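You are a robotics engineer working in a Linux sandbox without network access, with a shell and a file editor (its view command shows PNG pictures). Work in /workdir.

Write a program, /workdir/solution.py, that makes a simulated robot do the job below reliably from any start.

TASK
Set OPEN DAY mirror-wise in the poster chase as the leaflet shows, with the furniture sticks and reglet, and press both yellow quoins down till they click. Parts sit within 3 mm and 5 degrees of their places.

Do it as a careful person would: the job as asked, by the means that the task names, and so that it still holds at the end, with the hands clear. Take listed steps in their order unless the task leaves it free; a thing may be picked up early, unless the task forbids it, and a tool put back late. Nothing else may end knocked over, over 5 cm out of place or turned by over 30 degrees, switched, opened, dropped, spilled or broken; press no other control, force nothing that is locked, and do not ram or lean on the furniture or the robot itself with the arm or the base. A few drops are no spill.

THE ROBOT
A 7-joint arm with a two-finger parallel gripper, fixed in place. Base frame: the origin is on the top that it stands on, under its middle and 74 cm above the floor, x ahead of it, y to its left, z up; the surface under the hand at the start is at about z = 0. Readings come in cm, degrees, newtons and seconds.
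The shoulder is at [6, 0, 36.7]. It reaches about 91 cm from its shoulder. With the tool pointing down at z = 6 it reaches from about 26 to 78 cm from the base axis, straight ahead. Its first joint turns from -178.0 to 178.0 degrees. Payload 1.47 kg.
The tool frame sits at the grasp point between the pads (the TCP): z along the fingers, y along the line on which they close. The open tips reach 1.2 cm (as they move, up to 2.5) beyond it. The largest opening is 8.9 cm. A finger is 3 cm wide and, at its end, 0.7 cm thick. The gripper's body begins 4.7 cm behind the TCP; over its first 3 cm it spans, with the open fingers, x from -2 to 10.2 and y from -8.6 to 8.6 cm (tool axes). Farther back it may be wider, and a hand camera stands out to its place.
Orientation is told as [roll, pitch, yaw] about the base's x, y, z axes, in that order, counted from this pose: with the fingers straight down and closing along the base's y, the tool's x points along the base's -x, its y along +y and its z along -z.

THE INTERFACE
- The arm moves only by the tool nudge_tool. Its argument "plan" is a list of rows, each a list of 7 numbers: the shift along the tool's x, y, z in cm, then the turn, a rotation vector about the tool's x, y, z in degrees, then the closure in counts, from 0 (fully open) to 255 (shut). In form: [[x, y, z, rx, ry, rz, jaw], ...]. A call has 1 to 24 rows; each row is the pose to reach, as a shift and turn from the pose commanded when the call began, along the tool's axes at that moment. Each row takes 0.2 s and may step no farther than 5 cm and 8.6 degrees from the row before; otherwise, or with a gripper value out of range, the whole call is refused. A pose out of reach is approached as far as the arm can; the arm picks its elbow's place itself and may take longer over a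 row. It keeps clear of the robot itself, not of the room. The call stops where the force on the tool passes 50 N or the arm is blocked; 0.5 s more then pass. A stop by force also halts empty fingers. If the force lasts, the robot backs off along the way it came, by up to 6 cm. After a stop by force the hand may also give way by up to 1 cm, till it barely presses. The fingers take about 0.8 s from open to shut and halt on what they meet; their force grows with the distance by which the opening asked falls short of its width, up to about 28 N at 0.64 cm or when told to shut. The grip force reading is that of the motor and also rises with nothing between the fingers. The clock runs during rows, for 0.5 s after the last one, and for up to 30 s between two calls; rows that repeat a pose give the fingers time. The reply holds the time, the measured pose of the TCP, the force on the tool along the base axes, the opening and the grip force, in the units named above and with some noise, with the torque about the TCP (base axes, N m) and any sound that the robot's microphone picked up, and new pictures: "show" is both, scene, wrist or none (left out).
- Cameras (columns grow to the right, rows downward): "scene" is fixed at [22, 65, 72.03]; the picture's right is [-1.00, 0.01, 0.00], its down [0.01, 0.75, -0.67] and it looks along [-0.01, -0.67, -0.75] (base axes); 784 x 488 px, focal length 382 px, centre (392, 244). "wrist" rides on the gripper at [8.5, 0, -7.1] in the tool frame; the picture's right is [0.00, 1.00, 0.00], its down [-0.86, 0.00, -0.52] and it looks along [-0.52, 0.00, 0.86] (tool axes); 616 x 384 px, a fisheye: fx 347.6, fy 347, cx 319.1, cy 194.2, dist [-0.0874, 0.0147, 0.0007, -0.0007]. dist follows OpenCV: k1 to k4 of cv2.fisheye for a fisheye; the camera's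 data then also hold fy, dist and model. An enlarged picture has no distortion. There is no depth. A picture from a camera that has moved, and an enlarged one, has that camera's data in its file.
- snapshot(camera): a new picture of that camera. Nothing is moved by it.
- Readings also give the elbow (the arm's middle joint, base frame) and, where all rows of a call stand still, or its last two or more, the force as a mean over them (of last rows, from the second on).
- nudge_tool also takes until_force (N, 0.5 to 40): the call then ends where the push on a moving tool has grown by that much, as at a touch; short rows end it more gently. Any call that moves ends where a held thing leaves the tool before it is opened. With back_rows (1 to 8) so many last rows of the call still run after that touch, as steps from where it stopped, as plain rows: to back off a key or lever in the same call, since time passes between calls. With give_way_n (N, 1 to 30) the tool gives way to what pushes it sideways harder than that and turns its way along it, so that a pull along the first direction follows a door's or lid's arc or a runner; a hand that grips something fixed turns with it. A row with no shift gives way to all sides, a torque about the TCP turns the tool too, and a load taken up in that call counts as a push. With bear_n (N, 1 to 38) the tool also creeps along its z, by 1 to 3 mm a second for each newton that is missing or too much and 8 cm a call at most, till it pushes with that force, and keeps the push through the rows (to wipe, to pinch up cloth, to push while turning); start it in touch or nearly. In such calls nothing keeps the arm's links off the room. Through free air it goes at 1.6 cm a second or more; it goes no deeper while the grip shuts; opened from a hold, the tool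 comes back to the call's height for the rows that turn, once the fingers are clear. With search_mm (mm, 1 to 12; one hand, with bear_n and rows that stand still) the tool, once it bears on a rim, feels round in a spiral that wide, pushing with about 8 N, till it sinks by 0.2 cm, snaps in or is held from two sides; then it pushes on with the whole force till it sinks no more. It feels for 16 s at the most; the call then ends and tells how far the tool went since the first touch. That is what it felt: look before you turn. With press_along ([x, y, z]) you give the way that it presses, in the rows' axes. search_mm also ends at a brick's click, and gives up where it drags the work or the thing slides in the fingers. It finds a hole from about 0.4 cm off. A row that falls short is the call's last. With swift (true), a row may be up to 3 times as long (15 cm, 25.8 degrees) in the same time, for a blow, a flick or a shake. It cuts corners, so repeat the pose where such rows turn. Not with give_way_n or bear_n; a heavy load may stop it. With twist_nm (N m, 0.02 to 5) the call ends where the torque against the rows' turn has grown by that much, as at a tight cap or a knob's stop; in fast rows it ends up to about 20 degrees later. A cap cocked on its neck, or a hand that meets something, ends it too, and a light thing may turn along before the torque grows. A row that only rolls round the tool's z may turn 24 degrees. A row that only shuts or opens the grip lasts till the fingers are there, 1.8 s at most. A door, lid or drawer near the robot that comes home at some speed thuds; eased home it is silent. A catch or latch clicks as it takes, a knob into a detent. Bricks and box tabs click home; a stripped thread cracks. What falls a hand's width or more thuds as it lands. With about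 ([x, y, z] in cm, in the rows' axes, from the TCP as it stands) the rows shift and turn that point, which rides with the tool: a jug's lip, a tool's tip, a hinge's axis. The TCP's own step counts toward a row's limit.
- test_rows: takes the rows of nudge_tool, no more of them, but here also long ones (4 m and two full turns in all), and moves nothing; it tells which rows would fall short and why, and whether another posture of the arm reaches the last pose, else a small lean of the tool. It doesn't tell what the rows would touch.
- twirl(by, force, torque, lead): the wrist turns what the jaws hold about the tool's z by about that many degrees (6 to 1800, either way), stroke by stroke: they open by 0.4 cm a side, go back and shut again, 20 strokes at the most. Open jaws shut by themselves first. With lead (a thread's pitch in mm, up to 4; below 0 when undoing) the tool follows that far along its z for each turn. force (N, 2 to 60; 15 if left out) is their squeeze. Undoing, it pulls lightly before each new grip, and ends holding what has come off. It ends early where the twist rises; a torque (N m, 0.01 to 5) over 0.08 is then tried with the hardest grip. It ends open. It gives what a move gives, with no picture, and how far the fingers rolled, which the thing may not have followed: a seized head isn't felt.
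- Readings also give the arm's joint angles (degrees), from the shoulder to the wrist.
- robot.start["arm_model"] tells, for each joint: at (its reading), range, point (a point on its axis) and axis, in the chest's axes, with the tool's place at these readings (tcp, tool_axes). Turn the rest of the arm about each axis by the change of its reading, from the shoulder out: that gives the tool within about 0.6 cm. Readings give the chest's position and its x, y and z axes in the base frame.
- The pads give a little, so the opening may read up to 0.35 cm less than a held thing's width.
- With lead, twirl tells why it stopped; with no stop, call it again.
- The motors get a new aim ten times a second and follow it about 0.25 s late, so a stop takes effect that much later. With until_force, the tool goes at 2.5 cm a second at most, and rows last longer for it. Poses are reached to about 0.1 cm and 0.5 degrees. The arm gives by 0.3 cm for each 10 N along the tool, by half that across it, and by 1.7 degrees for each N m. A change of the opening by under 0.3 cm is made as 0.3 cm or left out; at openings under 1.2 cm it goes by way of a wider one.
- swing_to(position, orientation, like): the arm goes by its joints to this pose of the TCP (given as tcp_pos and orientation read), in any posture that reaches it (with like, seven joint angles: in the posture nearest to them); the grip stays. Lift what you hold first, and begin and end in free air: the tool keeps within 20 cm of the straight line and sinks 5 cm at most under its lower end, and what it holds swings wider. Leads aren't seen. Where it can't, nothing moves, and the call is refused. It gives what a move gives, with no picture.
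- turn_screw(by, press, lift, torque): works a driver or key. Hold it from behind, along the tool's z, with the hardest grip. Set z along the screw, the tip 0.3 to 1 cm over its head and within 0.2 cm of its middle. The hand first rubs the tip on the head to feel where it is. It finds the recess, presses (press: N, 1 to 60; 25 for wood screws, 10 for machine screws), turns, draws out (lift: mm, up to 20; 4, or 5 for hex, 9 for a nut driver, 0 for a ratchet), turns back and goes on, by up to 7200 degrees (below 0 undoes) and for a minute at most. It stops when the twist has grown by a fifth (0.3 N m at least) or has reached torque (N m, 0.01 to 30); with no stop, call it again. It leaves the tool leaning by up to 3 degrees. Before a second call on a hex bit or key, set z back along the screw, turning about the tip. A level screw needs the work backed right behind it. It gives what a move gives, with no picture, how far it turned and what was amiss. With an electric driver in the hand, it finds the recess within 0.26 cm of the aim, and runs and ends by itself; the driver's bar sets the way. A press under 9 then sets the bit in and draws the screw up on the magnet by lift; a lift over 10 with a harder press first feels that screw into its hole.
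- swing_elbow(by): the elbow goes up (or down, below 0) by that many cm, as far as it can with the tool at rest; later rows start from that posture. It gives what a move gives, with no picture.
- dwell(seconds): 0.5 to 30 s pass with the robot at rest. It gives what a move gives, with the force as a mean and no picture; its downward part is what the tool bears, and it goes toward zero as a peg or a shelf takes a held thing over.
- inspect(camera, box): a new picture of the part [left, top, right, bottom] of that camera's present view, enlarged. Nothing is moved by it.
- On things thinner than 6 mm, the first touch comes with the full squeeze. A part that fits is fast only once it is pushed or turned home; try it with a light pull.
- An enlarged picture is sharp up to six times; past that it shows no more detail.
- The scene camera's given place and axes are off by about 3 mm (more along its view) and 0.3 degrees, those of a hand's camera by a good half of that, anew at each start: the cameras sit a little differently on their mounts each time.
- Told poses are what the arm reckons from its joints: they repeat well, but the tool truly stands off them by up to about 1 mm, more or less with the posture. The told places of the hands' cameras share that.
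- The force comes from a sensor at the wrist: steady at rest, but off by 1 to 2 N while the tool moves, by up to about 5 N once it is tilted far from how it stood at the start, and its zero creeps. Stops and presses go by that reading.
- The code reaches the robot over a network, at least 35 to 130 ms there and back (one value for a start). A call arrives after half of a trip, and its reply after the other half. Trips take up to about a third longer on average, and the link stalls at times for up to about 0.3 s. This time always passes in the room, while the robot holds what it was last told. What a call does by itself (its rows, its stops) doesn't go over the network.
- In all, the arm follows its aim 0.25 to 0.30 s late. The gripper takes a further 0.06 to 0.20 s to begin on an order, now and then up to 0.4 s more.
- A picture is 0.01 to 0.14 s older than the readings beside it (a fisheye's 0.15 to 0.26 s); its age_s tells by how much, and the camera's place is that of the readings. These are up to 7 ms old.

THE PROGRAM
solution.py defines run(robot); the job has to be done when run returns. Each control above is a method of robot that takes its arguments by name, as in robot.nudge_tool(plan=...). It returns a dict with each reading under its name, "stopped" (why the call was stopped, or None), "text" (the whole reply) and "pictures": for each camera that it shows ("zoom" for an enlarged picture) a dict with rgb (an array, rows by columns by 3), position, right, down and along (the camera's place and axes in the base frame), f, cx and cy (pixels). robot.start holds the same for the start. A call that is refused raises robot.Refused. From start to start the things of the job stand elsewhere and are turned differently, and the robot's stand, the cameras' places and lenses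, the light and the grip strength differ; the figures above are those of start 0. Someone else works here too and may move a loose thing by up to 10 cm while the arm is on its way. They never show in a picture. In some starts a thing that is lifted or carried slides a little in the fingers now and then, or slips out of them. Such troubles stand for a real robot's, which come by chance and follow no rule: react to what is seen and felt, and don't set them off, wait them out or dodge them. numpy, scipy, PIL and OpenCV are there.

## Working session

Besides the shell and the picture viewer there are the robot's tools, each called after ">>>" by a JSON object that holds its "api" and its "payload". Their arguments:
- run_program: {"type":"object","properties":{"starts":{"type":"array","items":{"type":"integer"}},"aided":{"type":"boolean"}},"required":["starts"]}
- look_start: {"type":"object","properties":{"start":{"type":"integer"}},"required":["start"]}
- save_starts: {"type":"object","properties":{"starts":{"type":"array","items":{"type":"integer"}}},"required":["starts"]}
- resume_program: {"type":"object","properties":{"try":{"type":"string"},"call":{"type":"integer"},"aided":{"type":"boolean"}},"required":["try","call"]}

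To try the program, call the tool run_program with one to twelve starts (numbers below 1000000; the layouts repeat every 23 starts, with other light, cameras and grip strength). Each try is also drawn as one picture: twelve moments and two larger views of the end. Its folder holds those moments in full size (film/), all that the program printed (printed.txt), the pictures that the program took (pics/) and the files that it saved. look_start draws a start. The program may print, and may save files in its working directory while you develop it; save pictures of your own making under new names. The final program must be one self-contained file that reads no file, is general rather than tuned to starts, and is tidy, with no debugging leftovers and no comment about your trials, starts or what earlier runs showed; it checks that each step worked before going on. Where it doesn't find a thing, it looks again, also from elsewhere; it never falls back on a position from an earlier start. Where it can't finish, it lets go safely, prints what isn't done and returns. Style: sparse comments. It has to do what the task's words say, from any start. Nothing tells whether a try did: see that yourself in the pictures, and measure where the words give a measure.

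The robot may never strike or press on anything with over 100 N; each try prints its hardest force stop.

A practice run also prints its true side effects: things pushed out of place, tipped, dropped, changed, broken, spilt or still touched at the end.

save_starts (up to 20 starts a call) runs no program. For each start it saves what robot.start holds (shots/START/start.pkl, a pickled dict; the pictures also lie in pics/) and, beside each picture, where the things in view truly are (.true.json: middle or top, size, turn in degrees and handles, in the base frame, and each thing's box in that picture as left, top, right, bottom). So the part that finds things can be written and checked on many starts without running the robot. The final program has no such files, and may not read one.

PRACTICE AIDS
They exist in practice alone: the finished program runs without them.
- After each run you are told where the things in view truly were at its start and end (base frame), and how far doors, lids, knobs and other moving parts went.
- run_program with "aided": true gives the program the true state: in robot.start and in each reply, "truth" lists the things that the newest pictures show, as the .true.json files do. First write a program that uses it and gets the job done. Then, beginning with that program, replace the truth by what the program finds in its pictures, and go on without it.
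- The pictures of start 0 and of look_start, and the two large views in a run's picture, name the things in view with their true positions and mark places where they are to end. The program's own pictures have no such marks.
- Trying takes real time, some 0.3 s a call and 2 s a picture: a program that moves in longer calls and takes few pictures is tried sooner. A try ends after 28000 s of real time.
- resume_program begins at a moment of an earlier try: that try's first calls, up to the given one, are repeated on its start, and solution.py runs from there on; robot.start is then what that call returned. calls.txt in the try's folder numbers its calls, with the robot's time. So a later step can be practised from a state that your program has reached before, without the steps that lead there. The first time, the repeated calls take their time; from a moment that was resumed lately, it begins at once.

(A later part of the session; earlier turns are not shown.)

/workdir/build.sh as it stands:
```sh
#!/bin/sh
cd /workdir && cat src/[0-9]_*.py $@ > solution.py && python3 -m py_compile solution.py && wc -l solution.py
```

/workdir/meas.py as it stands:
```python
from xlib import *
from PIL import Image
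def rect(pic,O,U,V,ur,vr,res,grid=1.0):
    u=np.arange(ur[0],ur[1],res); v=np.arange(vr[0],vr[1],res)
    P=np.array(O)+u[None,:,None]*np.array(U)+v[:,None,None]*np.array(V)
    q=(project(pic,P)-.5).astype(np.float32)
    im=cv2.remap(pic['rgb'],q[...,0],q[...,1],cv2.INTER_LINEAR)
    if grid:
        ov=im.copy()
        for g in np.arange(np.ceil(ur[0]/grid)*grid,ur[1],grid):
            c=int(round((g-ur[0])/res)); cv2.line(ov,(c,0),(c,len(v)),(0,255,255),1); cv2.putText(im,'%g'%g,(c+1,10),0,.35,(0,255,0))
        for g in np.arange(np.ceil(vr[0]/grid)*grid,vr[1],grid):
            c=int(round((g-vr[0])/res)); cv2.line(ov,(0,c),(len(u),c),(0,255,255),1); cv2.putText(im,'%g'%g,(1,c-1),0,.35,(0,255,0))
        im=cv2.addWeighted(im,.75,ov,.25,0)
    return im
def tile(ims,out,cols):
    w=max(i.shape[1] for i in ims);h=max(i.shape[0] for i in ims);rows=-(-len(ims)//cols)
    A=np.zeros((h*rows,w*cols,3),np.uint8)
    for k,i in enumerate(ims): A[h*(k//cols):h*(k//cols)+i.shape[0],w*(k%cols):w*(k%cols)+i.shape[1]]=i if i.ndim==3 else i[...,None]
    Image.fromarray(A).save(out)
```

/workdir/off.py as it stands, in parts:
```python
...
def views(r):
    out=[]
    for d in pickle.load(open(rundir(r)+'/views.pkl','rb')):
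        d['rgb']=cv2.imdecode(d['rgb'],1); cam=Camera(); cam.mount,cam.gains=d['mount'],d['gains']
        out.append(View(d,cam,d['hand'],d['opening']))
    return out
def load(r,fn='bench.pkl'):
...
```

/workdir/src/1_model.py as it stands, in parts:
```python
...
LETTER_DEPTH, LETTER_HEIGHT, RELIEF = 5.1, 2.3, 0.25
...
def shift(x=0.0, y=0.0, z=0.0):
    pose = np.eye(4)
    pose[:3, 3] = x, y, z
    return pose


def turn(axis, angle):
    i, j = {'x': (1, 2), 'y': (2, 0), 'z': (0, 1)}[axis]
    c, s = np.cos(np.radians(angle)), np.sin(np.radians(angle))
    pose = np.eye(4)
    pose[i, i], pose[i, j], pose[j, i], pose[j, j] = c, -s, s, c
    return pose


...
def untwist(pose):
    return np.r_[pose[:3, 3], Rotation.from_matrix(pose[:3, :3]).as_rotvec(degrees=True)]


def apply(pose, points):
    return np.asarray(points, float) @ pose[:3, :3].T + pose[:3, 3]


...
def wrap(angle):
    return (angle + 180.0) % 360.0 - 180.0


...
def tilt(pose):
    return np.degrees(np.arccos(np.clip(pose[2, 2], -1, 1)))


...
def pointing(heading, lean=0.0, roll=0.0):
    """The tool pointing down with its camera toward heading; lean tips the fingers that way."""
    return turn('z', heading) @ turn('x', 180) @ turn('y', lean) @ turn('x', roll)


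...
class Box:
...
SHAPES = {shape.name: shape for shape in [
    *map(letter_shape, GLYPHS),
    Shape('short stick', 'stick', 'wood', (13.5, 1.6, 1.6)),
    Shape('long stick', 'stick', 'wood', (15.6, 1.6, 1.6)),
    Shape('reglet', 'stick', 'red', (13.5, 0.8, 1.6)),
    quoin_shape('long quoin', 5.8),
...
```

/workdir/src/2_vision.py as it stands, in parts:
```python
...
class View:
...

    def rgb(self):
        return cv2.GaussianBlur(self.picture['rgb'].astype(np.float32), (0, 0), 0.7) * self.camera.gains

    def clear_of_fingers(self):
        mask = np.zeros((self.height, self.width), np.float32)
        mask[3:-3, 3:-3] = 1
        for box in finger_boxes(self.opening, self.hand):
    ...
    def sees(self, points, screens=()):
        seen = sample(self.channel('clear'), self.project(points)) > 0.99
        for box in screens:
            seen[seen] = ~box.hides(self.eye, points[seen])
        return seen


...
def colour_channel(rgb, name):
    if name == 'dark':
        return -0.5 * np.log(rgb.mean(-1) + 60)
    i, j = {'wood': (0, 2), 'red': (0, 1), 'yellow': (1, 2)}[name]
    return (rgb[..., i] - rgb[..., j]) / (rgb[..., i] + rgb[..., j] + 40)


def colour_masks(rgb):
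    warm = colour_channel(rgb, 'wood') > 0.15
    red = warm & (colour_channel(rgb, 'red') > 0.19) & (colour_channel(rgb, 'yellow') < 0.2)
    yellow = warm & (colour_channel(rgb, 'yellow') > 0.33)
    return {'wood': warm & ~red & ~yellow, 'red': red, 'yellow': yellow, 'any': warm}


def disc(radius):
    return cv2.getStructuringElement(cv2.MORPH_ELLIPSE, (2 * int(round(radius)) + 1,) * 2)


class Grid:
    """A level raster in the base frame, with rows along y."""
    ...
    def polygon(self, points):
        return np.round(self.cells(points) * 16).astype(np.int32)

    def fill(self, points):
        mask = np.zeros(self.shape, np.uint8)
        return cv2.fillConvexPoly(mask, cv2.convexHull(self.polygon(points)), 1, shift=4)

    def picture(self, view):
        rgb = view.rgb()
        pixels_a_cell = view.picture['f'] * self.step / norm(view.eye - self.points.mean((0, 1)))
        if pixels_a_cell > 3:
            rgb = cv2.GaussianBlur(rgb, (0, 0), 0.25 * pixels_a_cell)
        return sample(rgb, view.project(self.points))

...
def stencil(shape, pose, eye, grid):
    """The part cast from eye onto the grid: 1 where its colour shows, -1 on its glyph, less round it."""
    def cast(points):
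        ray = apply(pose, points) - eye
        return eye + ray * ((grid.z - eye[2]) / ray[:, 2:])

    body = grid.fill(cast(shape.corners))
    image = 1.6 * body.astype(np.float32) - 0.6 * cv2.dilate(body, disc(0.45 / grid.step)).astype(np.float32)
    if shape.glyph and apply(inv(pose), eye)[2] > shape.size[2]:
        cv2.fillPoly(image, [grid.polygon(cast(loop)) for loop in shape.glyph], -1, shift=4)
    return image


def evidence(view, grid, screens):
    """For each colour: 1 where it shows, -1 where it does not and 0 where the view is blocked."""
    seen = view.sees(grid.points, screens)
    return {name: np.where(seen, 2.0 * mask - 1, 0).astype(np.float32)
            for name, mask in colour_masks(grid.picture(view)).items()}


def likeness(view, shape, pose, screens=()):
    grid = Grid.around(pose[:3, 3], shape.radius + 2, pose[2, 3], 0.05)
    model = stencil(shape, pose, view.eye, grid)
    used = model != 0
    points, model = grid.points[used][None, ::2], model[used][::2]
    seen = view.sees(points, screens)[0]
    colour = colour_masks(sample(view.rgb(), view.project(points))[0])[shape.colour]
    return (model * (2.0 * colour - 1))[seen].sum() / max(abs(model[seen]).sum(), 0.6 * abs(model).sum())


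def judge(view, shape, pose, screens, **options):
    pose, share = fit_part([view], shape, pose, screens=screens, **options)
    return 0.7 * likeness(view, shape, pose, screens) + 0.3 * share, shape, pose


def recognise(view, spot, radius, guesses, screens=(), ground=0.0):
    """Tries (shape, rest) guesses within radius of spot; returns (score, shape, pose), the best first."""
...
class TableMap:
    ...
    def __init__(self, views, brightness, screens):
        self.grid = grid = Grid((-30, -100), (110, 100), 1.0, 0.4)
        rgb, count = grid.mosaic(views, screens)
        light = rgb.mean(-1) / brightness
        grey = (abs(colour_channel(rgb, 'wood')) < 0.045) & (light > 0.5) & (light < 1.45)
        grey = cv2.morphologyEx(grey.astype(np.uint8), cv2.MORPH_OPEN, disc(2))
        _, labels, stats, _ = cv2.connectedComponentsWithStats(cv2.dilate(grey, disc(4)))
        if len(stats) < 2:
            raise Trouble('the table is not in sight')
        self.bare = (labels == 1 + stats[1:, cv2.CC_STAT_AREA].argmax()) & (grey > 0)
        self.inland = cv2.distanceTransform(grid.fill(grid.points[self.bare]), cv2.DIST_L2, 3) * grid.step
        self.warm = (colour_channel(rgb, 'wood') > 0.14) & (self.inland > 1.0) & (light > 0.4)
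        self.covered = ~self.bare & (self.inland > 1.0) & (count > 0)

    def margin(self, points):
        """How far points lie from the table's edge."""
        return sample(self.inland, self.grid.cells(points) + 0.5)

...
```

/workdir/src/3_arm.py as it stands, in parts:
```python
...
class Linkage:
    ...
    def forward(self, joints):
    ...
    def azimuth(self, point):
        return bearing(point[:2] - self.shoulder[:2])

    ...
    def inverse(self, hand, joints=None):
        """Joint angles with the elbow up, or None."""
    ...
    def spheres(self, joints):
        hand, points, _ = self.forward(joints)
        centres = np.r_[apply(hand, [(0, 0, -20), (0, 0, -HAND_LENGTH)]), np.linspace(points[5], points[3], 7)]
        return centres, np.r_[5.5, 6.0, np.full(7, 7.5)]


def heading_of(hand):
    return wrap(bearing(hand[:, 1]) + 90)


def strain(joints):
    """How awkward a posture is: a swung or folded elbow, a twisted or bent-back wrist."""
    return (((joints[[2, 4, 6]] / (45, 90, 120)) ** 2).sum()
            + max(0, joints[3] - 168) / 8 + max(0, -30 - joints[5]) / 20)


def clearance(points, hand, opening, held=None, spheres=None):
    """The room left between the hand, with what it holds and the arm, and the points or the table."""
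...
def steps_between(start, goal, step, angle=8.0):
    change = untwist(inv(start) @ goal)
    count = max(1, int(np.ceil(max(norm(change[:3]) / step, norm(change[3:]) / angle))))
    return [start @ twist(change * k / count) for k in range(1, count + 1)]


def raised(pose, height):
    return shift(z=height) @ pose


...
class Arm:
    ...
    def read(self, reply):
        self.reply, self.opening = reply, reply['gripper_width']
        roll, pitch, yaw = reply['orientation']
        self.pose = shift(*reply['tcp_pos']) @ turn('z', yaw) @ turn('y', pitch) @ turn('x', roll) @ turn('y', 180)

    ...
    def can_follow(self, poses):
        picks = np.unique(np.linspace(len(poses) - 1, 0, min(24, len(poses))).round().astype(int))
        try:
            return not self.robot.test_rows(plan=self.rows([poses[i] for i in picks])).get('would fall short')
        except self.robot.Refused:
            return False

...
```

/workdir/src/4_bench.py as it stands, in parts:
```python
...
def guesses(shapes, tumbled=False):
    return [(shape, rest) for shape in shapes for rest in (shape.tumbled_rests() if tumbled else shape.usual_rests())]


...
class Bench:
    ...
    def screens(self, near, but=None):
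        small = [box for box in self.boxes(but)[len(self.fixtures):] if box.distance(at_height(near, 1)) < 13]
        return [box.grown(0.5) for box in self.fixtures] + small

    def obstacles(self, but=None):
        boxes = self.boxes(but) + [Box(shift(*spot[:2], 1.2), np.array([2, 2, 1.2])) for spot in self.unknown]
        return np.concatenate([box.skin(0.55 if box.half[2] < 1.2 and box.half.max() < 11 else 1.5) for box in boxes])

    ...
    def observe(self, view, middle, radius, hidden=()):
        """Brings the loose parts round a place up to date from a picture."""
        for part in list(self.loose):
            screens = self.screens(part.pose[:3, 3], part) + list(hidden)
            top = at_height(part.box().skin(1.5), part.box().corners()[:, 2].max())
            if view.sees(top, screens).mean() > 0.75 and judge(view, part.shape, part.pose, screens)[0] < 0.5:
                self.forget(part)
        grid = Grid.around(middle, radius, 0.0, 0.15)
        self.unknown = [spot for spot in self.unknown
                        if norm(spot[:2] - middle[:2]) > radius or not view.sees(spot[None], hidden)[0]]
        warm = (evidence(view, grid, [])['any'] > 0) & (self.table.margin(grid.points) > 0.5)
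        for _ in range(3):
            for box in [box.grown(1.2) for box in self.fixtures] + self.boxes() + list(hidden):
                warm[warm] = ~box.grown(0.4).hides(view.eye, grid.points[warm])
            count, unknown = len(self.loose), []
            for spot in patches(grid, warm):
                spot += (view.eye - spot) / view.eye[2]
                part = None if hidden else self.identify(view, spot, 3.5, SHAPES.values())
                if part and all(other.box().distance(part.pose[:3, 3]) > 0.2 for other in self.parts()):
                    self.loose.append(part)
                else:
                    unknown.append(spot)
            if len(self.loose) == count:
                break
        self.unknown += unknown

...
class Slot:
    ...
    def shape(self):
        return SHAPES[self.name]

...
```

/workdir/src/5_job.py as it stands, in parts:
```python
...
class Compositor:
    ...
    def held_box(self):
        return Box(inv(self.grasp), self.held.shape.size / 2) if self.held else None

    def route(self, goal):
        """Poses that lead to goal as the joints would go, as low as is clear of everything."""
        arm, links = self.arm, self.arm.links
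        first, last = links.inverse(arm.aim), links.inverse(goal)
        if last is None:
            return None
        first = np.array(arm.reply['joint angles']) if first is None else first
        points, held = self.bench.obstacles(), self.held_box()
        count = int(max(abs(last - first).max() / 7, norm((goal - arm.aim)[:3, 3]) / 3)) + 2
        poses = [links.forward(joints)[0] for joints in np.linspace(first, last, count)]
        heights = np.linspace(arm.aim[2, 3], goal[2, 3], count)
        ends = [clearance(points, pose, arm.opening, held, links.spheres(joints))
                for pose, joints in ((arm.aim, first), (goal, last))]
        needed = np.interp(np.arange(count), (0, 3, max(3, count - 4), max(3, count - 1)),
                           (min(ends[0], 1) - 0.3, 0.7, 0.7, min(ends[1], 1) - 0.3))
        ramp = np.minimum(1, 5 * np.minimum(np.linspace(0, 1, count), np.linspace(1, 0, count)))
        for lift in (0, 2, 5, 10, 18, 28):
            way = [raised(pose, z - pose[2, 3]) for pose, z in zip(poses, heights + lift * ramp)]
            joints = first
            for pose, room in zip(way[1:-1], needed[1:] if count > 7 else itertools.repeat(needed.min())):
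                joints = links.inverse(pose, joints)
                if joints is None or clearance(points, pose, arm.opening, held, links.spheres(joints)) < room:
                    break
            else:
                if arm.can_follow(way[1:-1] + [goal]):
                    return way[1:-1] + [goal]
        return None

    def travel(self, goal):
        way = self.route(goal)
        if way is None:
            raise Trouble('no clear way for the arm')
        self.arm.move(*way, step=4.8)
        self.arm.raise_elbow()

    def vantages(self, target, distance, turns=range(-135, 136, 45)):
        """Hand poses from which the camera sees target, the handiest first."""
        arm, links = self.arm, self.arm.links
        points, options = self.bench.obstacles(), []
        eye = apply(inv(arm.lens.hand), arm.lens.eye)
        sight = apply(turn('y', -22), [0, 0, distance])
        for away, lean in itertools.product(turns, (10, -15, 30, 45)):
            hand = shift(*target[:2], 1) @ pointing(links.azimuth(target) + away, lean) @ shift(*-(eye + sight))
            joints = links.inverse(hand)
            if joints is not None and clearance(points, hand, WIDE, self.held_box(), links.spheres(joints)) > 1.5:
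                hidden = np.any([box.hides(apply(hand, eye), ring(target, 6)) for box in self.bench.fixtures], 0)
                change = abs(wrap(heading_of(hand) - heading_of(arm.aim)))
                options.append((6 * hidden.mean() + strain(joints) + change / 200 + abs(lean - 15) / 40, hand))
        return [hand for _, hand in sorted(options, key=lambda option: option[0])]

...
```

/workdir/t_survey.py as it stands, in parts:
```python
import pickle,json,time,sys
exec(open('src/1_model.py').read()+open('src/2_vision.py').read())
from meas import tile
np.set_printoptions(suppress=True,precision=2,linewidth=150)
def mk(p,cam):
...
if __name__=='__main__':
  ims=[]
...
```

View /workdir/my/a.png

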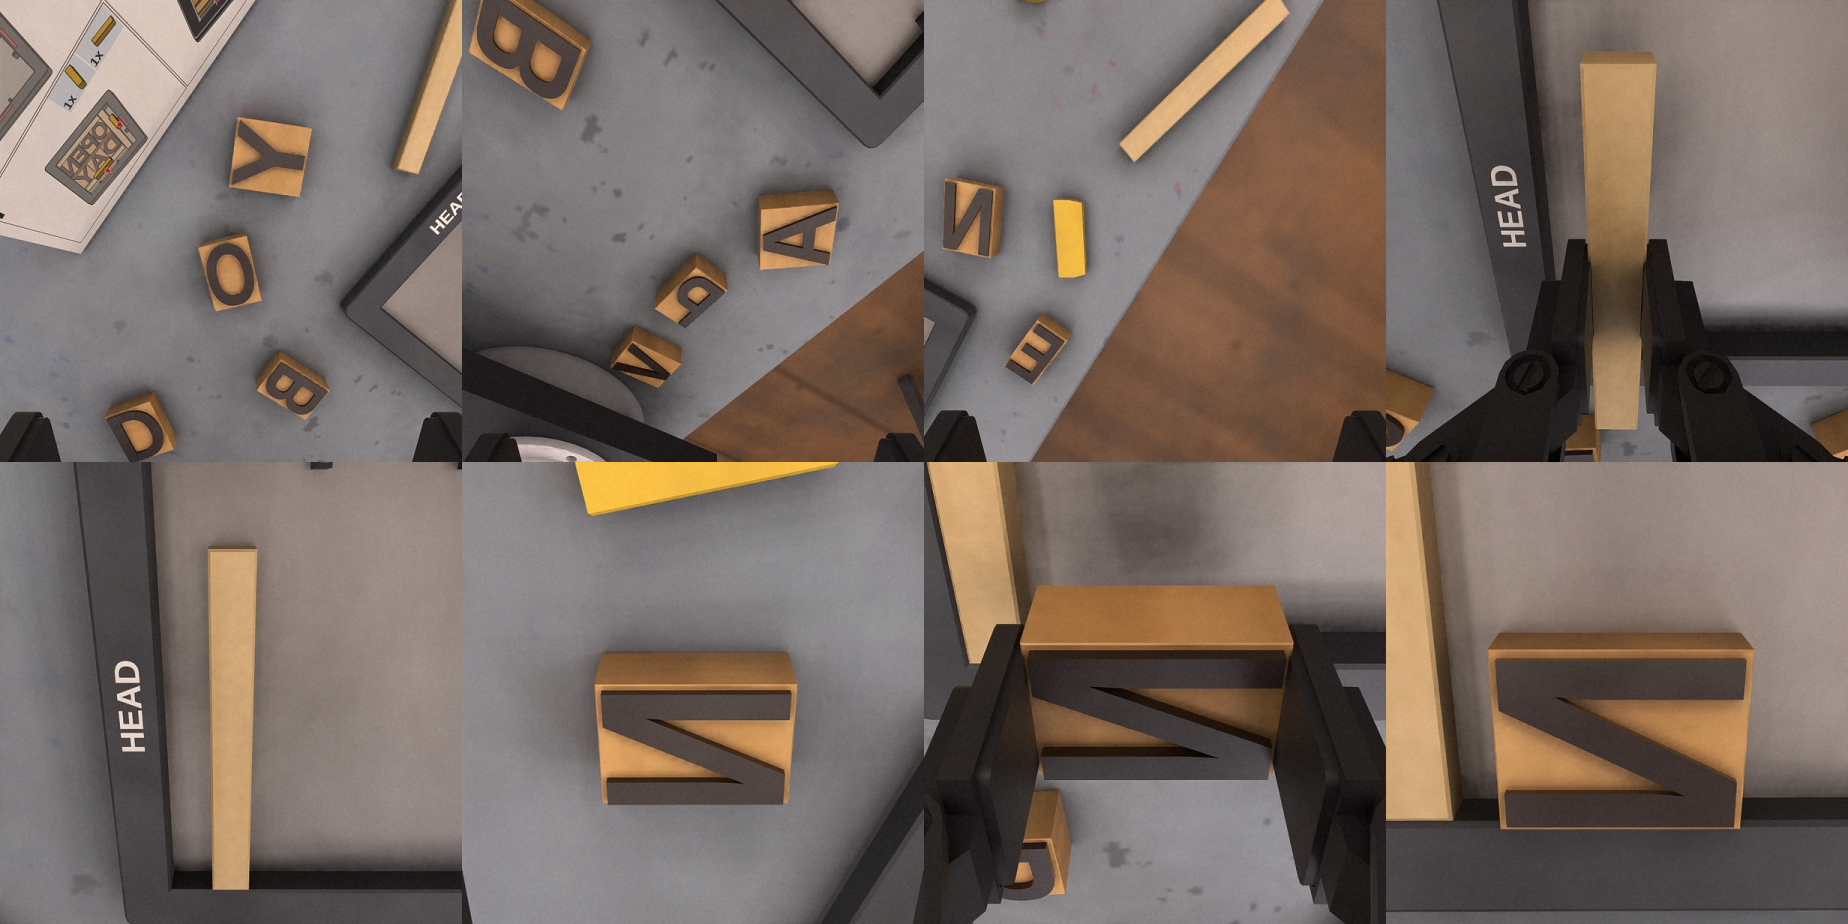

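```bash
cd /workdir && cat > ed.py <<'E'
import glob
def sub(old,new,count=1):
    hits=[f for f in sorted(glob.glob('/workdir/src/*.py')) if old in open(f).read()]
    assert len(hits)==1,(hits,old[:80])
    s=open(hits[0]).read(); assert count==0 or s.count(old)==count,(s.count(old),old[:80])
    open(hits[0],'w').write(s.replace(old,new))
def between(a,b,new):
    hits=[f for f in sorted(glob.glob('/workdir/src/*.py')) if a in open(f).read()]
    assert len(hits)==1,(hits,a)
    s=open(hits[0]).read(); assert s.count(a)==1,a; i=s.index(a); j=s.index(b,i+1) if b else len(s)
    open(hits[0],'w').write(s[:i]+new+s[j:])
E
python3 - <<'E'
from ed import *
between('def colour_masks','def disc','''def colour_masks(rgb, step):
    """Tells the parts' colours apart in a raster of this step; glyphs are far less vivid than the wood beside them."""
    vivid = rgb[..., 0] - rgb[..., 2]
    side = int(1.6 / step)
    warm = (colour_channel(rgb, 'wood') > 0.15) & (vivid > 0.38 * cv2.dilate(vivid, np.ones((side, side))))
    red = warm & (colour_channel(rgb, 'red') > 0.19) & (colour_channel(rgb, 'red') > 1.5 * colour_channel(rgb, 'yellow'))
    yellow = warm & (colour_channel(rgb, 'yellow') > 0.3) & (colour_channel(rgb, 'yellow') > 2.2 * colour_channel(rgb, 'red'))
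    return {'wood': warm & ~red & ~yellow, 'red': red, 'yellow': yellow, 'any': warm}


''')
sub("colour_masks(grid.picture(view)).items()","colour_masks(grid.picture(view), grid.step).items()")
between('def likeness','def judge','''def likeness(view, shape, pose, screens=()):
    corners = Box(pose, shape.size / 2).corners()
    grid = Grid(corners.min(0) - 1.6, corners.max(0) + 1.6, pose[2, 3], 0.09 if shape.kind == 'stick' else 0.06)
    model = stencil(shape, pose, view.eye, grid)
    seen = model != 0
    seen[seen] = view.sees(grid.points[seen], screens)
    colour = colour_masks(grid.picture(view), grid.step)[shape.colour]
    return (model * (2.0 * colour - 1))[seen].sum() / max(abs(model[seen]).sum(), 0.6 * abs(model).sum())


''')
sub('''    def rgb(self):
        return cv2.GaussianBlur(self.picture['rgb'].astype(np.float32), (0, 0), 0.7) * self.camera.gains
''','''    def rgb(self):
        key = self.camera.gains.tobytes()
        if key not in self.cache:
            self.cache[key] = cv2.GaussianBlur(self.picture['rgb'].astype(np.float32), (0, 0), 0.7) * self.camera.gains
        return self.cache[key]
''')
sub("        self.inland = cv2.distanceTransform(grid.fill(grid.points[self.bare]), cv2.DIST_L2, 3) * grid.step\n",
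'''        frames = [turn('z', yaw) for yaw in np.arange(0, 90, 0.5)]
        bounds = [np.percentile(apply(frame, grid.points[self.bare][::3])[:, :2], (0.7, 99.3), axis=0) for frame in frames]
        best = np.argmin([np.prod(high - low) for low, high in bounds])
        squared = apply(frames[best], grid.points)[..., :2]
        self.inland = np.minimum(squared - bounds[best][0], bounds[best][1] - squared).min(-1).astype(np.float32)
''')
between('    def route(','    def travel(','''    def passable(self, way, points):
        """Whether the arm reaches all these poses and keeps about as clear in between as at their ends."""
        links, joints, rooms = self.arm.links, self.arm.links.inverse(way[-1]), []
        for pose in way[::-1]:
            joints = None if joints is None else links.inverse(pose, joints)
            if joints is None:
                return norm(pose - self.arm.aim) < 2
            rooms.append(clearance(points, pose, self.arm.opening, self.held_box(), links.spheres(joints)))
        return min(rooms) > min(rooms[0], rooms[-1], 1.0) - 0.3

    def route(self, goal):
        """Poses that lead to goal as the joints would go, with a step up or aside at either end if need be."""
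        arm, links, points = self.arm, self.arm.links, self.bench.obstacles()

        def exits(pose):
            outward = turn('z', links.azimuth(pose[:, 3]))
            high = max(38 - pose[2, 3], 12)
            for out, up in ((0, 0), (0, 4), (0, 10), (-10, 3), (10, 3), (-18, 8), (0, high), (-12, high), (12, high)):
                door = shift(*apply(outward, [out, 0, up])) @ pose
                joints = links.inverse(door)
                if joints is not None and (not up or clearance(points, door, arm.opening, self.held_box(), links.spheres(joints)) > 1):
                    yield np.hypot(out, up), [pose] + steps_between(pose, door, 4.0) * bool(up), joints

        pairs = sorted(itertools.product(exits(arm.aim), exits(goal)), key=lambda pair: pair[0][0] + pair[1][0])
        for (_, out, first), (_, back, last) in pairs:
            count = int(max(abs(last - first).max() / 7, norm((out[-1] - back[-1])[:3, 3]) / 3.5)) + 2
            poses = [links.forward(joints)[0] for joints in np.linspace(first, last, count)]
            heights = np.linspace(out[-1][2, 3], back[-1][2, 3], count)
            way = out + [raised(pose, z - pose[2, 3]) for pose, z in zip(poses, heights)][1:-1] + back[::-1]
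            if self.passable(way, points) and arm.can_follow(way[1:]):
                return way[1:]
        return None

''')
sub('''                change = abs(wrap(heading_of(hand) - heading_of(arm.aim)))
                options.append((6 * hidden.mean() + strain(joints) + change / 200 + abs(lean - 15) / 40, hand))''','''                change = norm(untwist(inv(arm.aim) @ hand)[3:])
                options.append((6 * hidden.mean() + strain(joints) + change / 150 + abs(lean - 15) / 60, hand))''')
E
cat > t_all.py <<'E'
# re-run recognition of all loose parts of a run in the given views
from off import *
c=load(sys.argv[1],sys.argv[2]); V=views(sys.argv[1]); ims=[]
for i in map(int,sys.argv[3:]):
    v=V[i]; m=colour_masks(v.rgb(),0.05); ims.append(np.dstack([m['wood']*200+m['red']*255,m['wood']*150+m['yellow']*255,m['yellow']*0]).astype(np.uint8))
    for p in c.bench.loose:
        if v.sees(p.pose[None,:3,3])[0]:
            R=[recognise(v,p.pose[:3,3],2,guesses(SHAPES.values(),t),c.bench.screens(p.pose[:3,3],p)) for t in (0,1)]
            print(i,p.shape.name,[(round(float(s),2),sh.name,round(tilt(po))) for s,sh,po in R[0][:2]+R[1][:1]])
tile(ims,'my/a.png',3)
E
python3 t_all.py 011 bench.pkl 15 16 19; python3 - <<'E'
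from off import *
c=load('011','bench1.pkl'); t=time.time(); w=c.route(shift(50,8,7.2)@pointing(0)); print(time.time()-t,np.array(w)[:,:3,3].T)
E
```

```text
15 Y [(0.82, 'Y', 0), (0.43, 'V', 0), (0.51, 'D', 90)]
15 B [(0.77, 'B', 0), (0.64, 'E', 0), (0.23, 'P', 90)]
15 D [(0.76, 'D', 0), (0.61, 'D', 0), (0.52, 'P', 180)]
15 O [(0.76, 'O', 0), (0.51, 'D', 0), (0.44, 'E', 90)]
16 B [(0.83, 'B', 0), (0.59, 'E', 0), (0.17, 'P', 90)]
16 A [(0.77, 'A', 0), (0.51, 'V', 0), (0.44, 'E', 90)]
16 V [(0.71, 'V', 0), (0.56, 'Y', 0), (0.55, 'E', 180)]
19 long quoin [(0.89, 'long quoin', 90), (0.78, 'long quoin', 90), (0.63, 'long quoin', 180)]
19 short stick [(0.87, 'short stick', 0), (0.77, 'long stick', 0), (0.43, 'E', 90)]
0.4633817672729492 [[19.09 17.98 16.87 19.95 23.1  26.28 29.45 32.57 35.6  38.51 41.27 43.82 46.15 48.22 50.  ]
 [37.07 33.92 30.78 30.66 30.25 29.5  28.41 26.98 25.22 23.11 20.68 17.93 14.89 11.57  8.  ]
 [ 8.18  9.18 10.18  9.93  9.68  9.43  9.18  8.94  8.69  8.44  8.19  7.94  7.7   7.45  7.2 ]]
```

View /workdir/my/a.png

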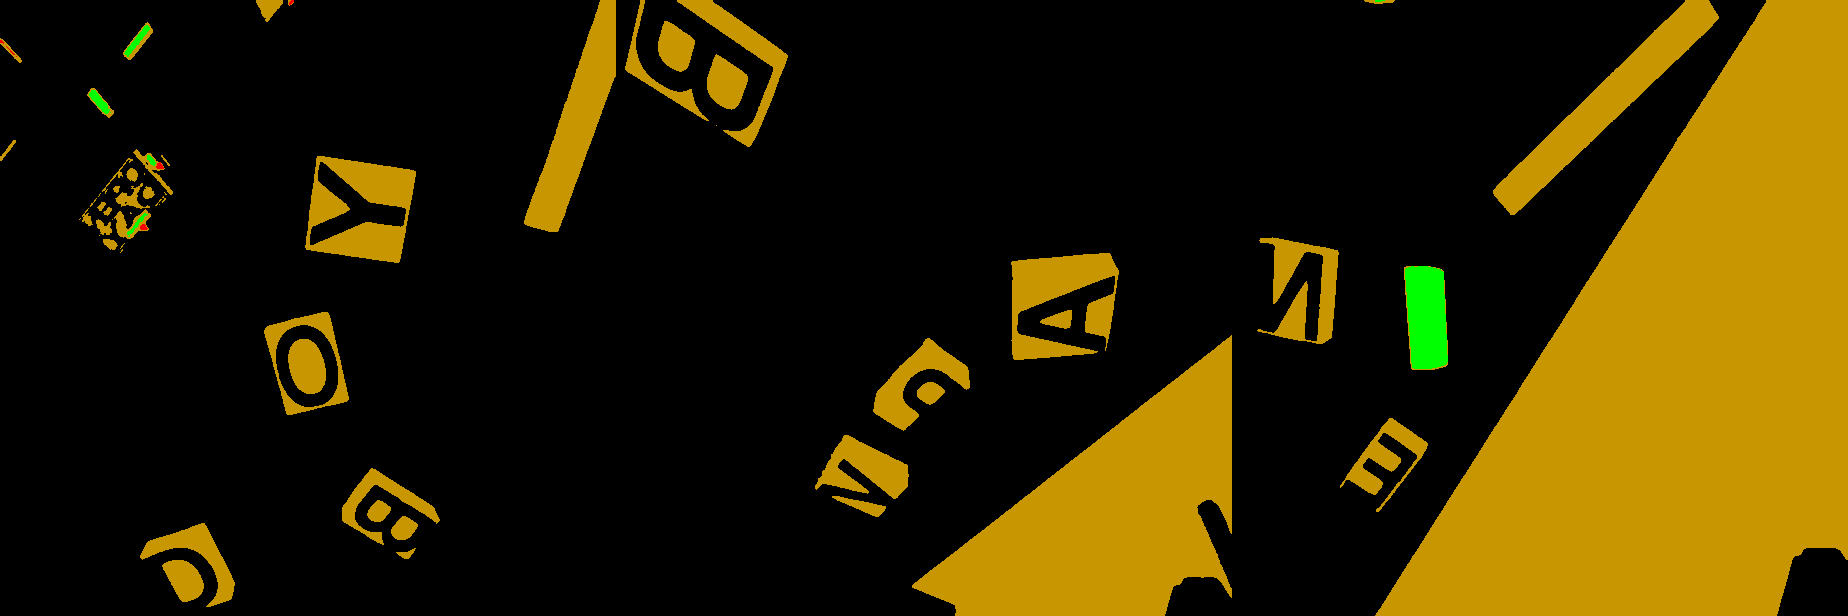

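```bash
cd /workdir && python3 - <<'E'
from ed import *
sub('''        cv2.fillPoly(image, [grid.polygon(cast(loop)) for loop in shape.glyph], -1, shift=4)
''','''        for drop in (0, RELIEF):
            cv2.fillPoly(image, [grid.polygon(cast(loop - (0, 0, drop))) for loop in shape.glyph], -1, shift=4)
''')
sub('''    seen = model != 0
''','''    seen = (model != 0) & (cv2.morphologyEx(model, cv2.MORPH_GRADIENT, disc(1)) == 0)
''')
sub("(self.table.margin(grid.points) > 0.5)","(self.table.margin(grid.points) > 0.3)")
E
python3 t_all.py 011 bench.pkl 15 16 19; python3 t_survey.py >/dev/null; ./build.sh dev.py
```

```text
15 Y [(0.86, 'Y', 0), (0.48, 'E', 0), (0.54, 'D', 90)]
15 B [(0.81, 'B', 0), (0.69, 'E', 0), (0.28, 'P', 90)]
15 D [(0.83, 'D', 0), (0.65, 'O', 0), (0.53, 'P', 180)]
15 O [(0.82, 'O', 0), (0.55, 'D', 0), (0.46, 'E', 90)]
16 B [(0.9, 'B', 0), (0.64, 'E', 0), (0.27, 'E', 90)]
16 A [(0.84, 'A', 0), (0.57, 'V', 0), (0.51, 'E', 90)]
16 V [(0.79, 'V', 0), (0.58, 'Y', 0), (0.56, 'E', 180)]
19 long quoin [(0.94, 'long quoin', 90), (0.83, 'long quoin', 90), (0.68, 'long quoin', 180)]
19 short stick [(0.92, 'short stick', 0), (0.82, 'long stick', 0), (0.47, 'B', 90)]
1718 solution.py
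```

View /workdir/my/a.png

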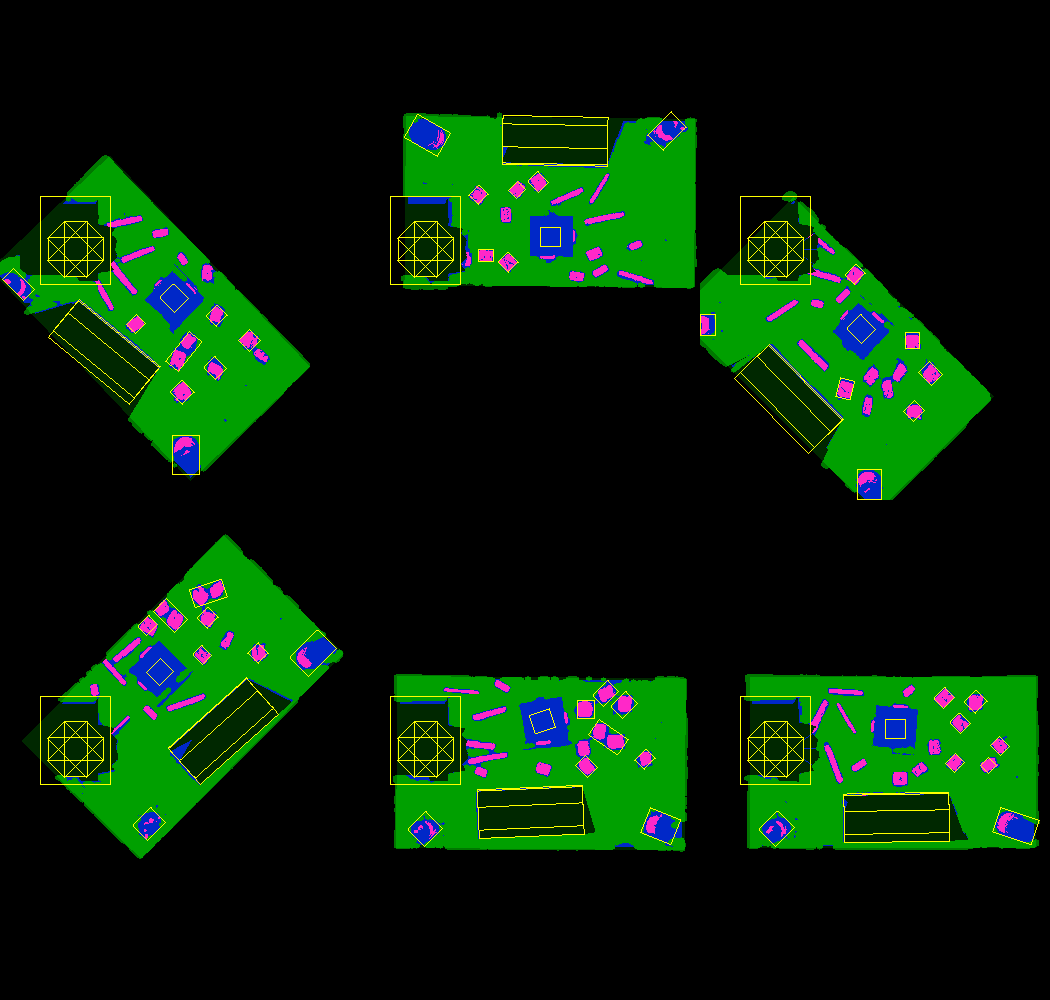

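>>> {"api": "run_program", "payload": {"starts": [5,0]}}

```text
start 5: the program ran to its end; ended at 406 s after 302 calls; force stops 0; side effects: none; picture: runs/012_start5/film.png
truly, at the start (base frame, cm): poster chase middle [49.9, 5.5, 1.0], turned 0.0 degrees; letter o block middle [36.5, 24.2, 1.2], turned 142.0 degrees; letter p block middle [24.0, -2.3, 1.2], turned -94.0 degrees; letter e block middle [60.1, -10.3, 1.2], turned -96.0 degrees; letter n block middle [67.0, -1.4, 1.2], turned -69.0 degrees; letter d block middle [20.7, 21.9, 1.2], turned 149.0 degrees; letter a block middle [32.8, -5.1, 1.2], turned 42.0 degrees; letter y block middle [44.6, 27.0, 1.2], turned 30.0 degrees; short furniture stick middle [83.5, -10.7, 0.8], turned 164.0 degrees; short furniture stick middle [56.1, 21.4, 0.8], turned -156.0 degrees; thin reglet middle [68.9, 24.6, 0.8], turned 59.0 degrees; long furniture stick middle [71.0, 13.0, 0.8], turned 12.0 degrees; long quoin middle [69.5, -8.2, 0.6], turned -148.0 degrees; short quoin middle [83.5, 2.2, 0.6], turned -69.0 degrees; letter b block middle [32.0, 14.1, 1.2], turned 4.0 degrees; letter v block middle [15.6, -3.5, 1.2], turned 2.0 degrees
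truly, at the end (base frame, cm): poster chase middle [49.9, 5.5, 1.0], turned 0.0 degrees; letter o block middle [53.3, 9.2, 1.6], turned -179.0 degrees; letter p block middle [49.8, 9.1, 1.6], turned 0.0 degrees; letter e block middle [46.7, 9.1, 1.6], turned 0.0 degrees; letter n block middle [43.4, 9.2, 1.6], turned 0.0 degrees; letter d block middle [20.7, 21.9, 1.2], turned 149.0 degrees; letter a block middle [32.8, -5.1, 1.2], turned 42.0 degrees; letter y block middle [44.6, 27.0, 1.2], turned 30.0 degrees; short furniture stick middle [83.5, -10.7, 0.8], turned 164.0 degrees; short furniture stick middle [48.4, 12.5, 1.2], turned -180.0 degrees; thin reglet middle [48.9, 4.5, 0.8], turned -1.0 degrees; long furniture stick middle [71.0, 13.0, 0.8], turned 12.0 degrees; long quoin middle [69.5, -8.2, 0.6], turned -148.0 degrees; short quoin middle [83.5, 2.2, 0.6], turned -69.0 degrees; letter b block middle [32.0, 14.1, 1.2], turned 4.0 degrees
a place on the table cannot be seen; going on
reglet: the reglet is not where it was put; trying again
reglet: the reglet is not where it was put; trying again
reglet: there is no way to take the reglet; trying again
reglet: there is no way to take the reglet; trying again
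reglet: there is no way to take the reglet; trying again
reglet: there is no way to take the reglet; trying again
reglet: there is no way to take the reglet; trying again
reglet: there is no way to take the reglet; trying again
re is no way to take the {self.slot.title}')
<run_path>.Trouble: there is no way to take the reglet

During handling of the above exception, another exception occurred:

Traceback (most recent call last):
  File "solution.py", line 1715, in run
    try: _run(_Spy(robot))
         ~~~~^^^^^^^^^^^^^
  File "solution.py", line 1635, in run
    Compositor(robot).work()
    ~~~~~~~~~~~~~~~~~~~~~~^^
  File "solution.py", line 1625, in work
    if self.advance(slot):
       ~~~~~~~~~~~~^^^^^^
  File "solution.py", line 1672, in g
    if _S['troubles'] > _MAXT: raise SystemError('too many troubles')
                               ^^^^^^^^^^^^^^^^^^^^^^^^^^^^^^^^^^^^^^
SystemError: too many troubles

done 5/13, clock 406, real 696, calls 302

start 0: the program ran to its end; ended at 362 s after 250 calls; force stops 0; side effects: fo n is still touched; picture: runs/012_start0/film.png
truly, at the start (base frame, cm): poster chase middle [47.1, 19.1, 1.0], turned 178.0 degrees; letter o block middle [82.3, 18.5, 1.2], turned -35.0 degrees; letter p block middle [71.9, 3.2, 1.2], turned -64.0 degrees; letter e block middle [81.2, 3.4, 1.2], turned 87.0 degrees; letter n block middle [48.3, 34.2, 1.2], turned -28.0 degrees; letter d block middle [62.8, 19.4, 1.2], turned 62.0 degrees; letter a block middle [68.0, 26.9, 1.2], turned 171.0 degrees; letter y block middle [73.8, 11.0, 1.2], turned 88.0 degrees; short furniture stick middle [23.8, 28.4, 0.8], turned -7.0 degrees; short furniture stick middle [24.2, 20.2, 0.8], turned 174.0 degrees;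 thin reglet middle [20.4, 9.3, 0.8], turned -170.0 degrees; long furniture stick middle [34.7, 1.2, 0.8], turned 17.0 degrees; long quoin middle [26.2, 33.8, 0.6], turned -10.0 degrees; short quoin middle [9.1, 22.8, 0.6], turned 172.0 degrees; leaflet middle [50.0, -15.3, 13.3], turned -174.0 degrees; letter b block middle [63.0, 10.9, 1.2], turned -176.0 degrees
truly, at the end (base frame, cm): poster chase middle [47.1, 19.1, 1.0], turned 178.0 degrees; letter o block middle [82.3, 18.5, 1.2], turned -35.0 degrees; letter p block middle [71.9, 3.2, 1.2], turned -64.0 degrees; letter e block middle [81.2, 3.4, 1.2], turned 87.0 degrees; letter n block middle [53.0, 16.4, 5.2], turned -2.0 degrees; letter d block middle [62.8, 19.4, 1.2], turned 62.0 degrees; letter a block middle [68.0, 26.9, 1.2], turned 171.0 degrees; letter y block middle [73.8, 11.0, 1.2], turned 88.0 degrees; short furniture stick middle [48.4, 12.0, 1.2], turned -2.0 degrees; short furniture stick middle [24.2, 20.2, 0.8], turned 174.0 degrees; thin reglet middle [20.4, 9.3, 0.8], turned -170.0 degrees; long furniture stick middle [34.7, 1.2, 0.8], turned 17.0 degrees; long quoin middle [26.2, 33.8, 0.6], turned -10.0 degrees; short quoin middle [9.1, 22.8, 0.6], turned 172.0 degrees; letter b block middle [63.0, 10.9, 1.2], turned -176.0 degrees; letter v block middle [79.4, 28.5, 1.2], turned -178.0 degrees
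truly, parts that move: proof press carriage slides from 0 (shut) to 600 (open) mm: 0 at the start, 0 to 0 on the way, 0 at the end; proof press roller turns from 0 (shut) to 360 (open) degrees: 0 at the start, 0 to 0 on the way, 0 at the end; proof press bearing slides from 0 (shut) to 8 (open) mm: -0 at the start, -0 to -0 on the way, -0 at the end
head stick: the chase is not where it was; trying again
head stick: the chase is not where it was; trying again
head stick: the chase is not where it was; trying again
head stick: the chase is not where it was; trying again
head stick: the chase is not where it was; trying again
letter N: the chase is not where it was; trying again
letter N: the chase is not where it was; trying again
letter N: the chase is not where it was; trying again
   raise Trouble('the chase is not where it was')
<run_path>.Trouble: the chase is not where it was

During handling of the above exception, another exception occurred:

Traceback (most recent call last):
  File "solution.py", line 1715, in run
    try: _run(_Spy(robot))
         ~~~~^^^^^^^^^^^^^
  File "solution.py", line 1635, in run
    Compositor(robot).work()
    ~~~~~~~~~~~~~~~~~~~~~~^^
  File "solution.py", line 1625, in work
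    if self.advance(slot):
       ~~~~~~~~~~~~^^^^^^
  File "solution.py", line 1672, in g
    if _S['troubles'] > _MAXT: raise SystemError('too many troubles')
                               ^^^^^^^^^^^^^^^^^^^^^^^^^^^^^^^^^^^^^^
SystemError: too many troubles

done 1/13, clock 362, real 283, calls 250
```

```bash
cd /workdir; sed -n '/advance reglet/,$p' runs/012_start5/log.txt | head -50| cut -c1-200 | sed 's/{.mean force.*//'; grep -E ' fit |calibrate|check_chase view' runs/012_start0/log.txt | head -30 | cut -c1-120; grep -A8 "advance letter P" runs/012_start5/log.txt | head -0; grep "inspect =>" runs/012_start5/log.txt
```

```text
   322/ 233 #237  advance reglet
   322/ 233 #237    pick regletP(69.03,24.60,0.80 y59.5 t0.0) .
   322/ 233 #237      passable [H(49.62,9.22,12.35 h0.2 l0.0 r0.1) H(52.35,10.58,12.31 h5.6 l0.0 r0.1) H(54.94,12.00,12.27 h10.9 l0.0 r0.1) ..12] [[-14.   -14.     7.  ]
 [-14.   -14.     8.5 ]
 [-14.   -14.    10.  ]
 ...
 [ 55.06  11.
   322/ 233 #237      passable => True
   325/ 234 #239      . nudge 12  H(69.81,25.95,11.89 h59.6 l-0.2 r0.1) w 8.88 F [0.2, 0.3, -0.2] [0, 67, 41, 59, -41, 67, -20]  
   326/ 235 #240      . nudge 1  H(69.84,25.91,11.91 h59.6 l-0.2 r0.1) w 5.49 F [-0.1, 0.0, -0.2] [0, 66, 41, 59, -41, 67, -20]  
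   326/ 235 #240      sight regletP(69.03,24.60,0.80 y59.5 t0.0)
   326/ 236 #241        recognise view48 [69.03 24.6   0.8 ] => [[0.90 reglet P(68.98,24.76,0.80 y59.5 t0.0)]]
   328/ 237 #242      . nudge 3  H(68.93,24.81,6.42 h59.5 l0.2 r0.1) w 2.67 F [-0.2, -0.6, 0.1] [-1, 69, 39, 64, -43, 59, -19]  
   330/ 238 #243      . nudge 9 6.0 H(68.95,24.78,2.93 h59.5 l0.2 r0.1) w 2.67 F [-0.2, -0.2, 0.2] [0, 73, 37, 62, -43, 57, -19]  
   332/ 238 #244      . nudge 1  H(68.96,24.77,2.94 h59.5 l0.2 r0.1) w 0.84 F [0.1, -0.1, 0.3] [0, 73, 37, 62, -43, 57, -19]  
   333/ 240 #245      . nudge 4  H(69.02,24.78,6.79 h59.5 l0.2 r0.0) w 0.84 F [-0.1, -0.3, -0.1] [-1, 69, 40, 64, -44, 60, -18]  
   333/ 240 #245    pick => T[H(68.98,24.76,2.89 h59.5 l0.0 r-0.0) o2.6 -> None c0.1]
   333/ 240 #245    insert reglet
   333/ 240 #245      passable [H(68.99,24.77,6.79 h59.5 l0.1 r-0.0) H(68.24,22.71,6.79 h54.1 l0.1 r-0.0) H(67.26,20.65,6.79 h48.7 l0.0 r-0.0) ..12] [[-14.   -14.     7.  ]
 [-14.   -14.     8.5 ]
 [-14.   -14.    10.  ]
 ...
 [ 55.06  11.
   333/ 240 #245      passable => True
   336/ 242 #247      . nudge 12  H(48.83,4.41,6.80 h0.0 l-0.2 r0.0) w 0.84 F [-0.2, -0.1, 0.1] [-32, 30, 34, 133, -40, 26, 35]  
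   336/ 243 #248      check_chase view49 [.]
   336/ 243 #248        fit [-0.01  0.12 -0.   -0.   -0.    0.13] 0.64
   336/ 243 #248      check_chase => True
   336/ 243 #248      check_grasp 
   336/ 244 #249        fit [-0.05  0.04 -0.   -0.05 -0.65  0.68] 0.69
   336/ 244 #249        fit [-0.18  0.04 -0.03 -0.05  1.99  0.36] 0.25
   336/ 244 #249        fit [ 0.49  0.05 -0.03 -0.07 -0.64  0.55] 0.63
   336/ 244 #249        fit [-0.17  0.04  0.01 -0.05  3.19  0.19] 0.59
   338/ 245 #250      . nudge 2  H(48.89,4.51,6.31 h-0.4 l-0.6 r-0.3) w 0.84 F [0.2, -0.6, 0.0] [-32, 31, 33, 133, -40, 26, 35]  
   341/ 247 #251      . nudge 12 5.0 H(48.90,4.50,3.45 h-0.3 l-0.8 r0.1) w 0.84 F [-0.2, 0.1, 1.5] [-27, 36, 28, 131, -45, 23, 39]  
   342/ 249 #252      . nudge 6 3.5 H(48.54,4.46,3.43 h-0.4 l-0.7 r0.1) w 0.84 F [2.8, -0.1, 0.9] [-27, 35, 28, 131, -45, 23, 39]  
   342/ 249 #252      release 1.25
   343/ 250 #253        . nudge 1  H(48.38,4.46,3.36 h-0.4 l-0.7 r0.1) w 1.35 F [-0.2, 0.0, 0.4] [-27, 35, 28, 132, -45, 22, 39]  
   345/ 250 #254      . nudge 4  H(48.41,4.48,7.43 h-0.4 l-0.7 r0.1) w 1.35 F [-0.2, 0.0, -0.2] [-33, 29, 35, 134, -38, 26, 34]  
   345/ 250 #254  advance => False
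   345/ 250 #254  free_hand reglet
   345/ 250 #254  advance reglet
   345/ 250 #254    push_home regletP(48.36,4.51,1.30 y0.4 t0.0) reglet
   345/ 250 #254      stand_back regletP(48.36,4.51,1.30 y0.4 t0.0)
   345/ 250 #254        passable [H(48.42,4.47,7.40 h-0.4 l-0.7 r0.0) H(48.54,4.51,10.20 h-0.4 l-0.5 r0.0) H(48.46,4.52,13.01 h-0.4 l-0.2 r0.0) ..4] [[-14.   -14.     7.  ]
 [-14.   -14.     8.5 ]
 [-14.   -14.    10.  ]
 ...
 [ 55.04  11.
   345/ 250 #254        passable => True
    27/  23 #21    fit [-0.18 -0.1   0.02  0.01  0.01  0.78] 0.19
    27/  23 #21    fit [-0.18  0.19  0.01  0.01  0.01 -2.05] 0.19
    27/  23 #21    fit [-0.17 -0.11  0.02  0.01  0.01  3.74] 0.20
    43/  33 #33      calibrate  => [P(47.33,19.16,0.02 y177.8 t0.0) 0.75]
    54/  38 #39      calibrate  => [P(47.33,19.16,0.18 y177.8 t0.0) 0.75]
   151/ 135 #85      check_chase view25 [.]
   151/ 135 #85        fit [ 0.14  0.11  0.    0.    0.   -0.01] 0.29
   173/ 150 #102      check_chase view27 [.]
   173/ 150 #102        fit [ 0.15  0.08  0.   -0.    0.    0.06] 0.27
   195/ 166 #119      check_chase view29 [.]
   195/ 166 #119        fit [ 0.08  0.08 -0.   -0.    0.    0.17] 0.28
   217/ 182 #136      check_chase view31 [.]
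   217/ 182 #136        fit [ 0.1   0.13 -0.   -0.    0.    0.03] 0.28
   239/ 198 #153      check_chase view33 [.]
   239/ 198 #153        fit [ 0.14  0.09  0.   -0.    0.    0.06] 0.28
   262/ 213 #170      check_chase view35 [.]
   262/ 213 #170        fit [ 0.15  0.06  0.   -0.    0.    0.05] 0.30
   262/ 214 #171        fit [ 0.06 -0.04  0.02  0.04  0.91 -0.03] 0.89
   262/ 214 #171        fit [ 0.18 -0.04  0.08  0.04 -0.98 -0.04] 0.48
   262/ 214 #171        fit [-0.47 -0.04  0.01  0.06  1.2  -0.08] 0.64
   262/ 214 #171        fit [ 0.16 -0.03  0.11  0.02 -2.35 -0.19] 0.57
   302/ 240 #199      check_chase view40 [.]
   302/ 240 #199        fit [-0.26  0.04 -0.   -0.    0.    0.28] 0.20
   322/ 254 #216      check_chase view42 [.]
   322/ 254 #216        fit [-0.32 -0.02 -0.   -0.    0.    0.05] 0.18
   342/ 269 #233      check_chase view44 [.]
   342/ 269 #233        fit [-0.32  0.02 -0.   -0.    0.    0.15] 0.23
   362/ 283 #250      check_chase view46 [.]
   362/ 283 #250        fit [-0.32 -0.02 -0.   -0.    0.    0.09] 0.24
   118/  93 #78      inspect => [-0.04 -1.84 -0.    0.   -0.01 -0.55]
   132/ 101 #87      inspect => [-0.03 -0.63  0.    0.   -0.01 -0.2 ]
   142/ 108 #96      inspect => [-0.   -0.07  0.    0.   -0.01 -0.12]
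   167/ 126 #116      inspect => [-0.   -0.99  0.    0.   -0.01  0.13]
   177/ 132 #125      inspect => [ 0.05  0.01  0.    0.   -0.01  0.2 ]
   207/ 153 #146      inspect => [ 0.01 -1.01 -0.    0.   -0.   -0.01]
   217/ 159 #155      inspect => [ 0.01  0.01  0.    0.   -0.01 -0.07]
   268/ 195 #190      inspect => [ 0.2  -1.08  0.    0.   -0.01 -0.15]
   278/ 202 #199      inspect => [ 0.14 -0.17 -0.    0.   -0.01 -0.02]
   286/ 208 #208      inspect => [ 0.11 -0.08  0.    0.   -0.01 -0.07]
   311/ 225 #228      inspect => [ 0.04 -1.03 -0.    0.   -0.01 -0.07]
   322/ 233 #237      inspect => [-0.    0.05  0.    0.   -0.01  0.02]
   346/ 252 #257      inspect => [ 0.02 -1.96 -0.    0.   -0.01 -0.56]
   367/ 269 #272      inspect => [ 0.31 -1.77  0.    0.   -0.01  3.56]
   380/ 280 #281      inspect => [ 0.37 -0.99 -0.    0.   -0.01 -1.04]
   392/ 289 #290      inspect => [ 0.37 -1.02 -0.    0.   -0.01 -0.11]
```

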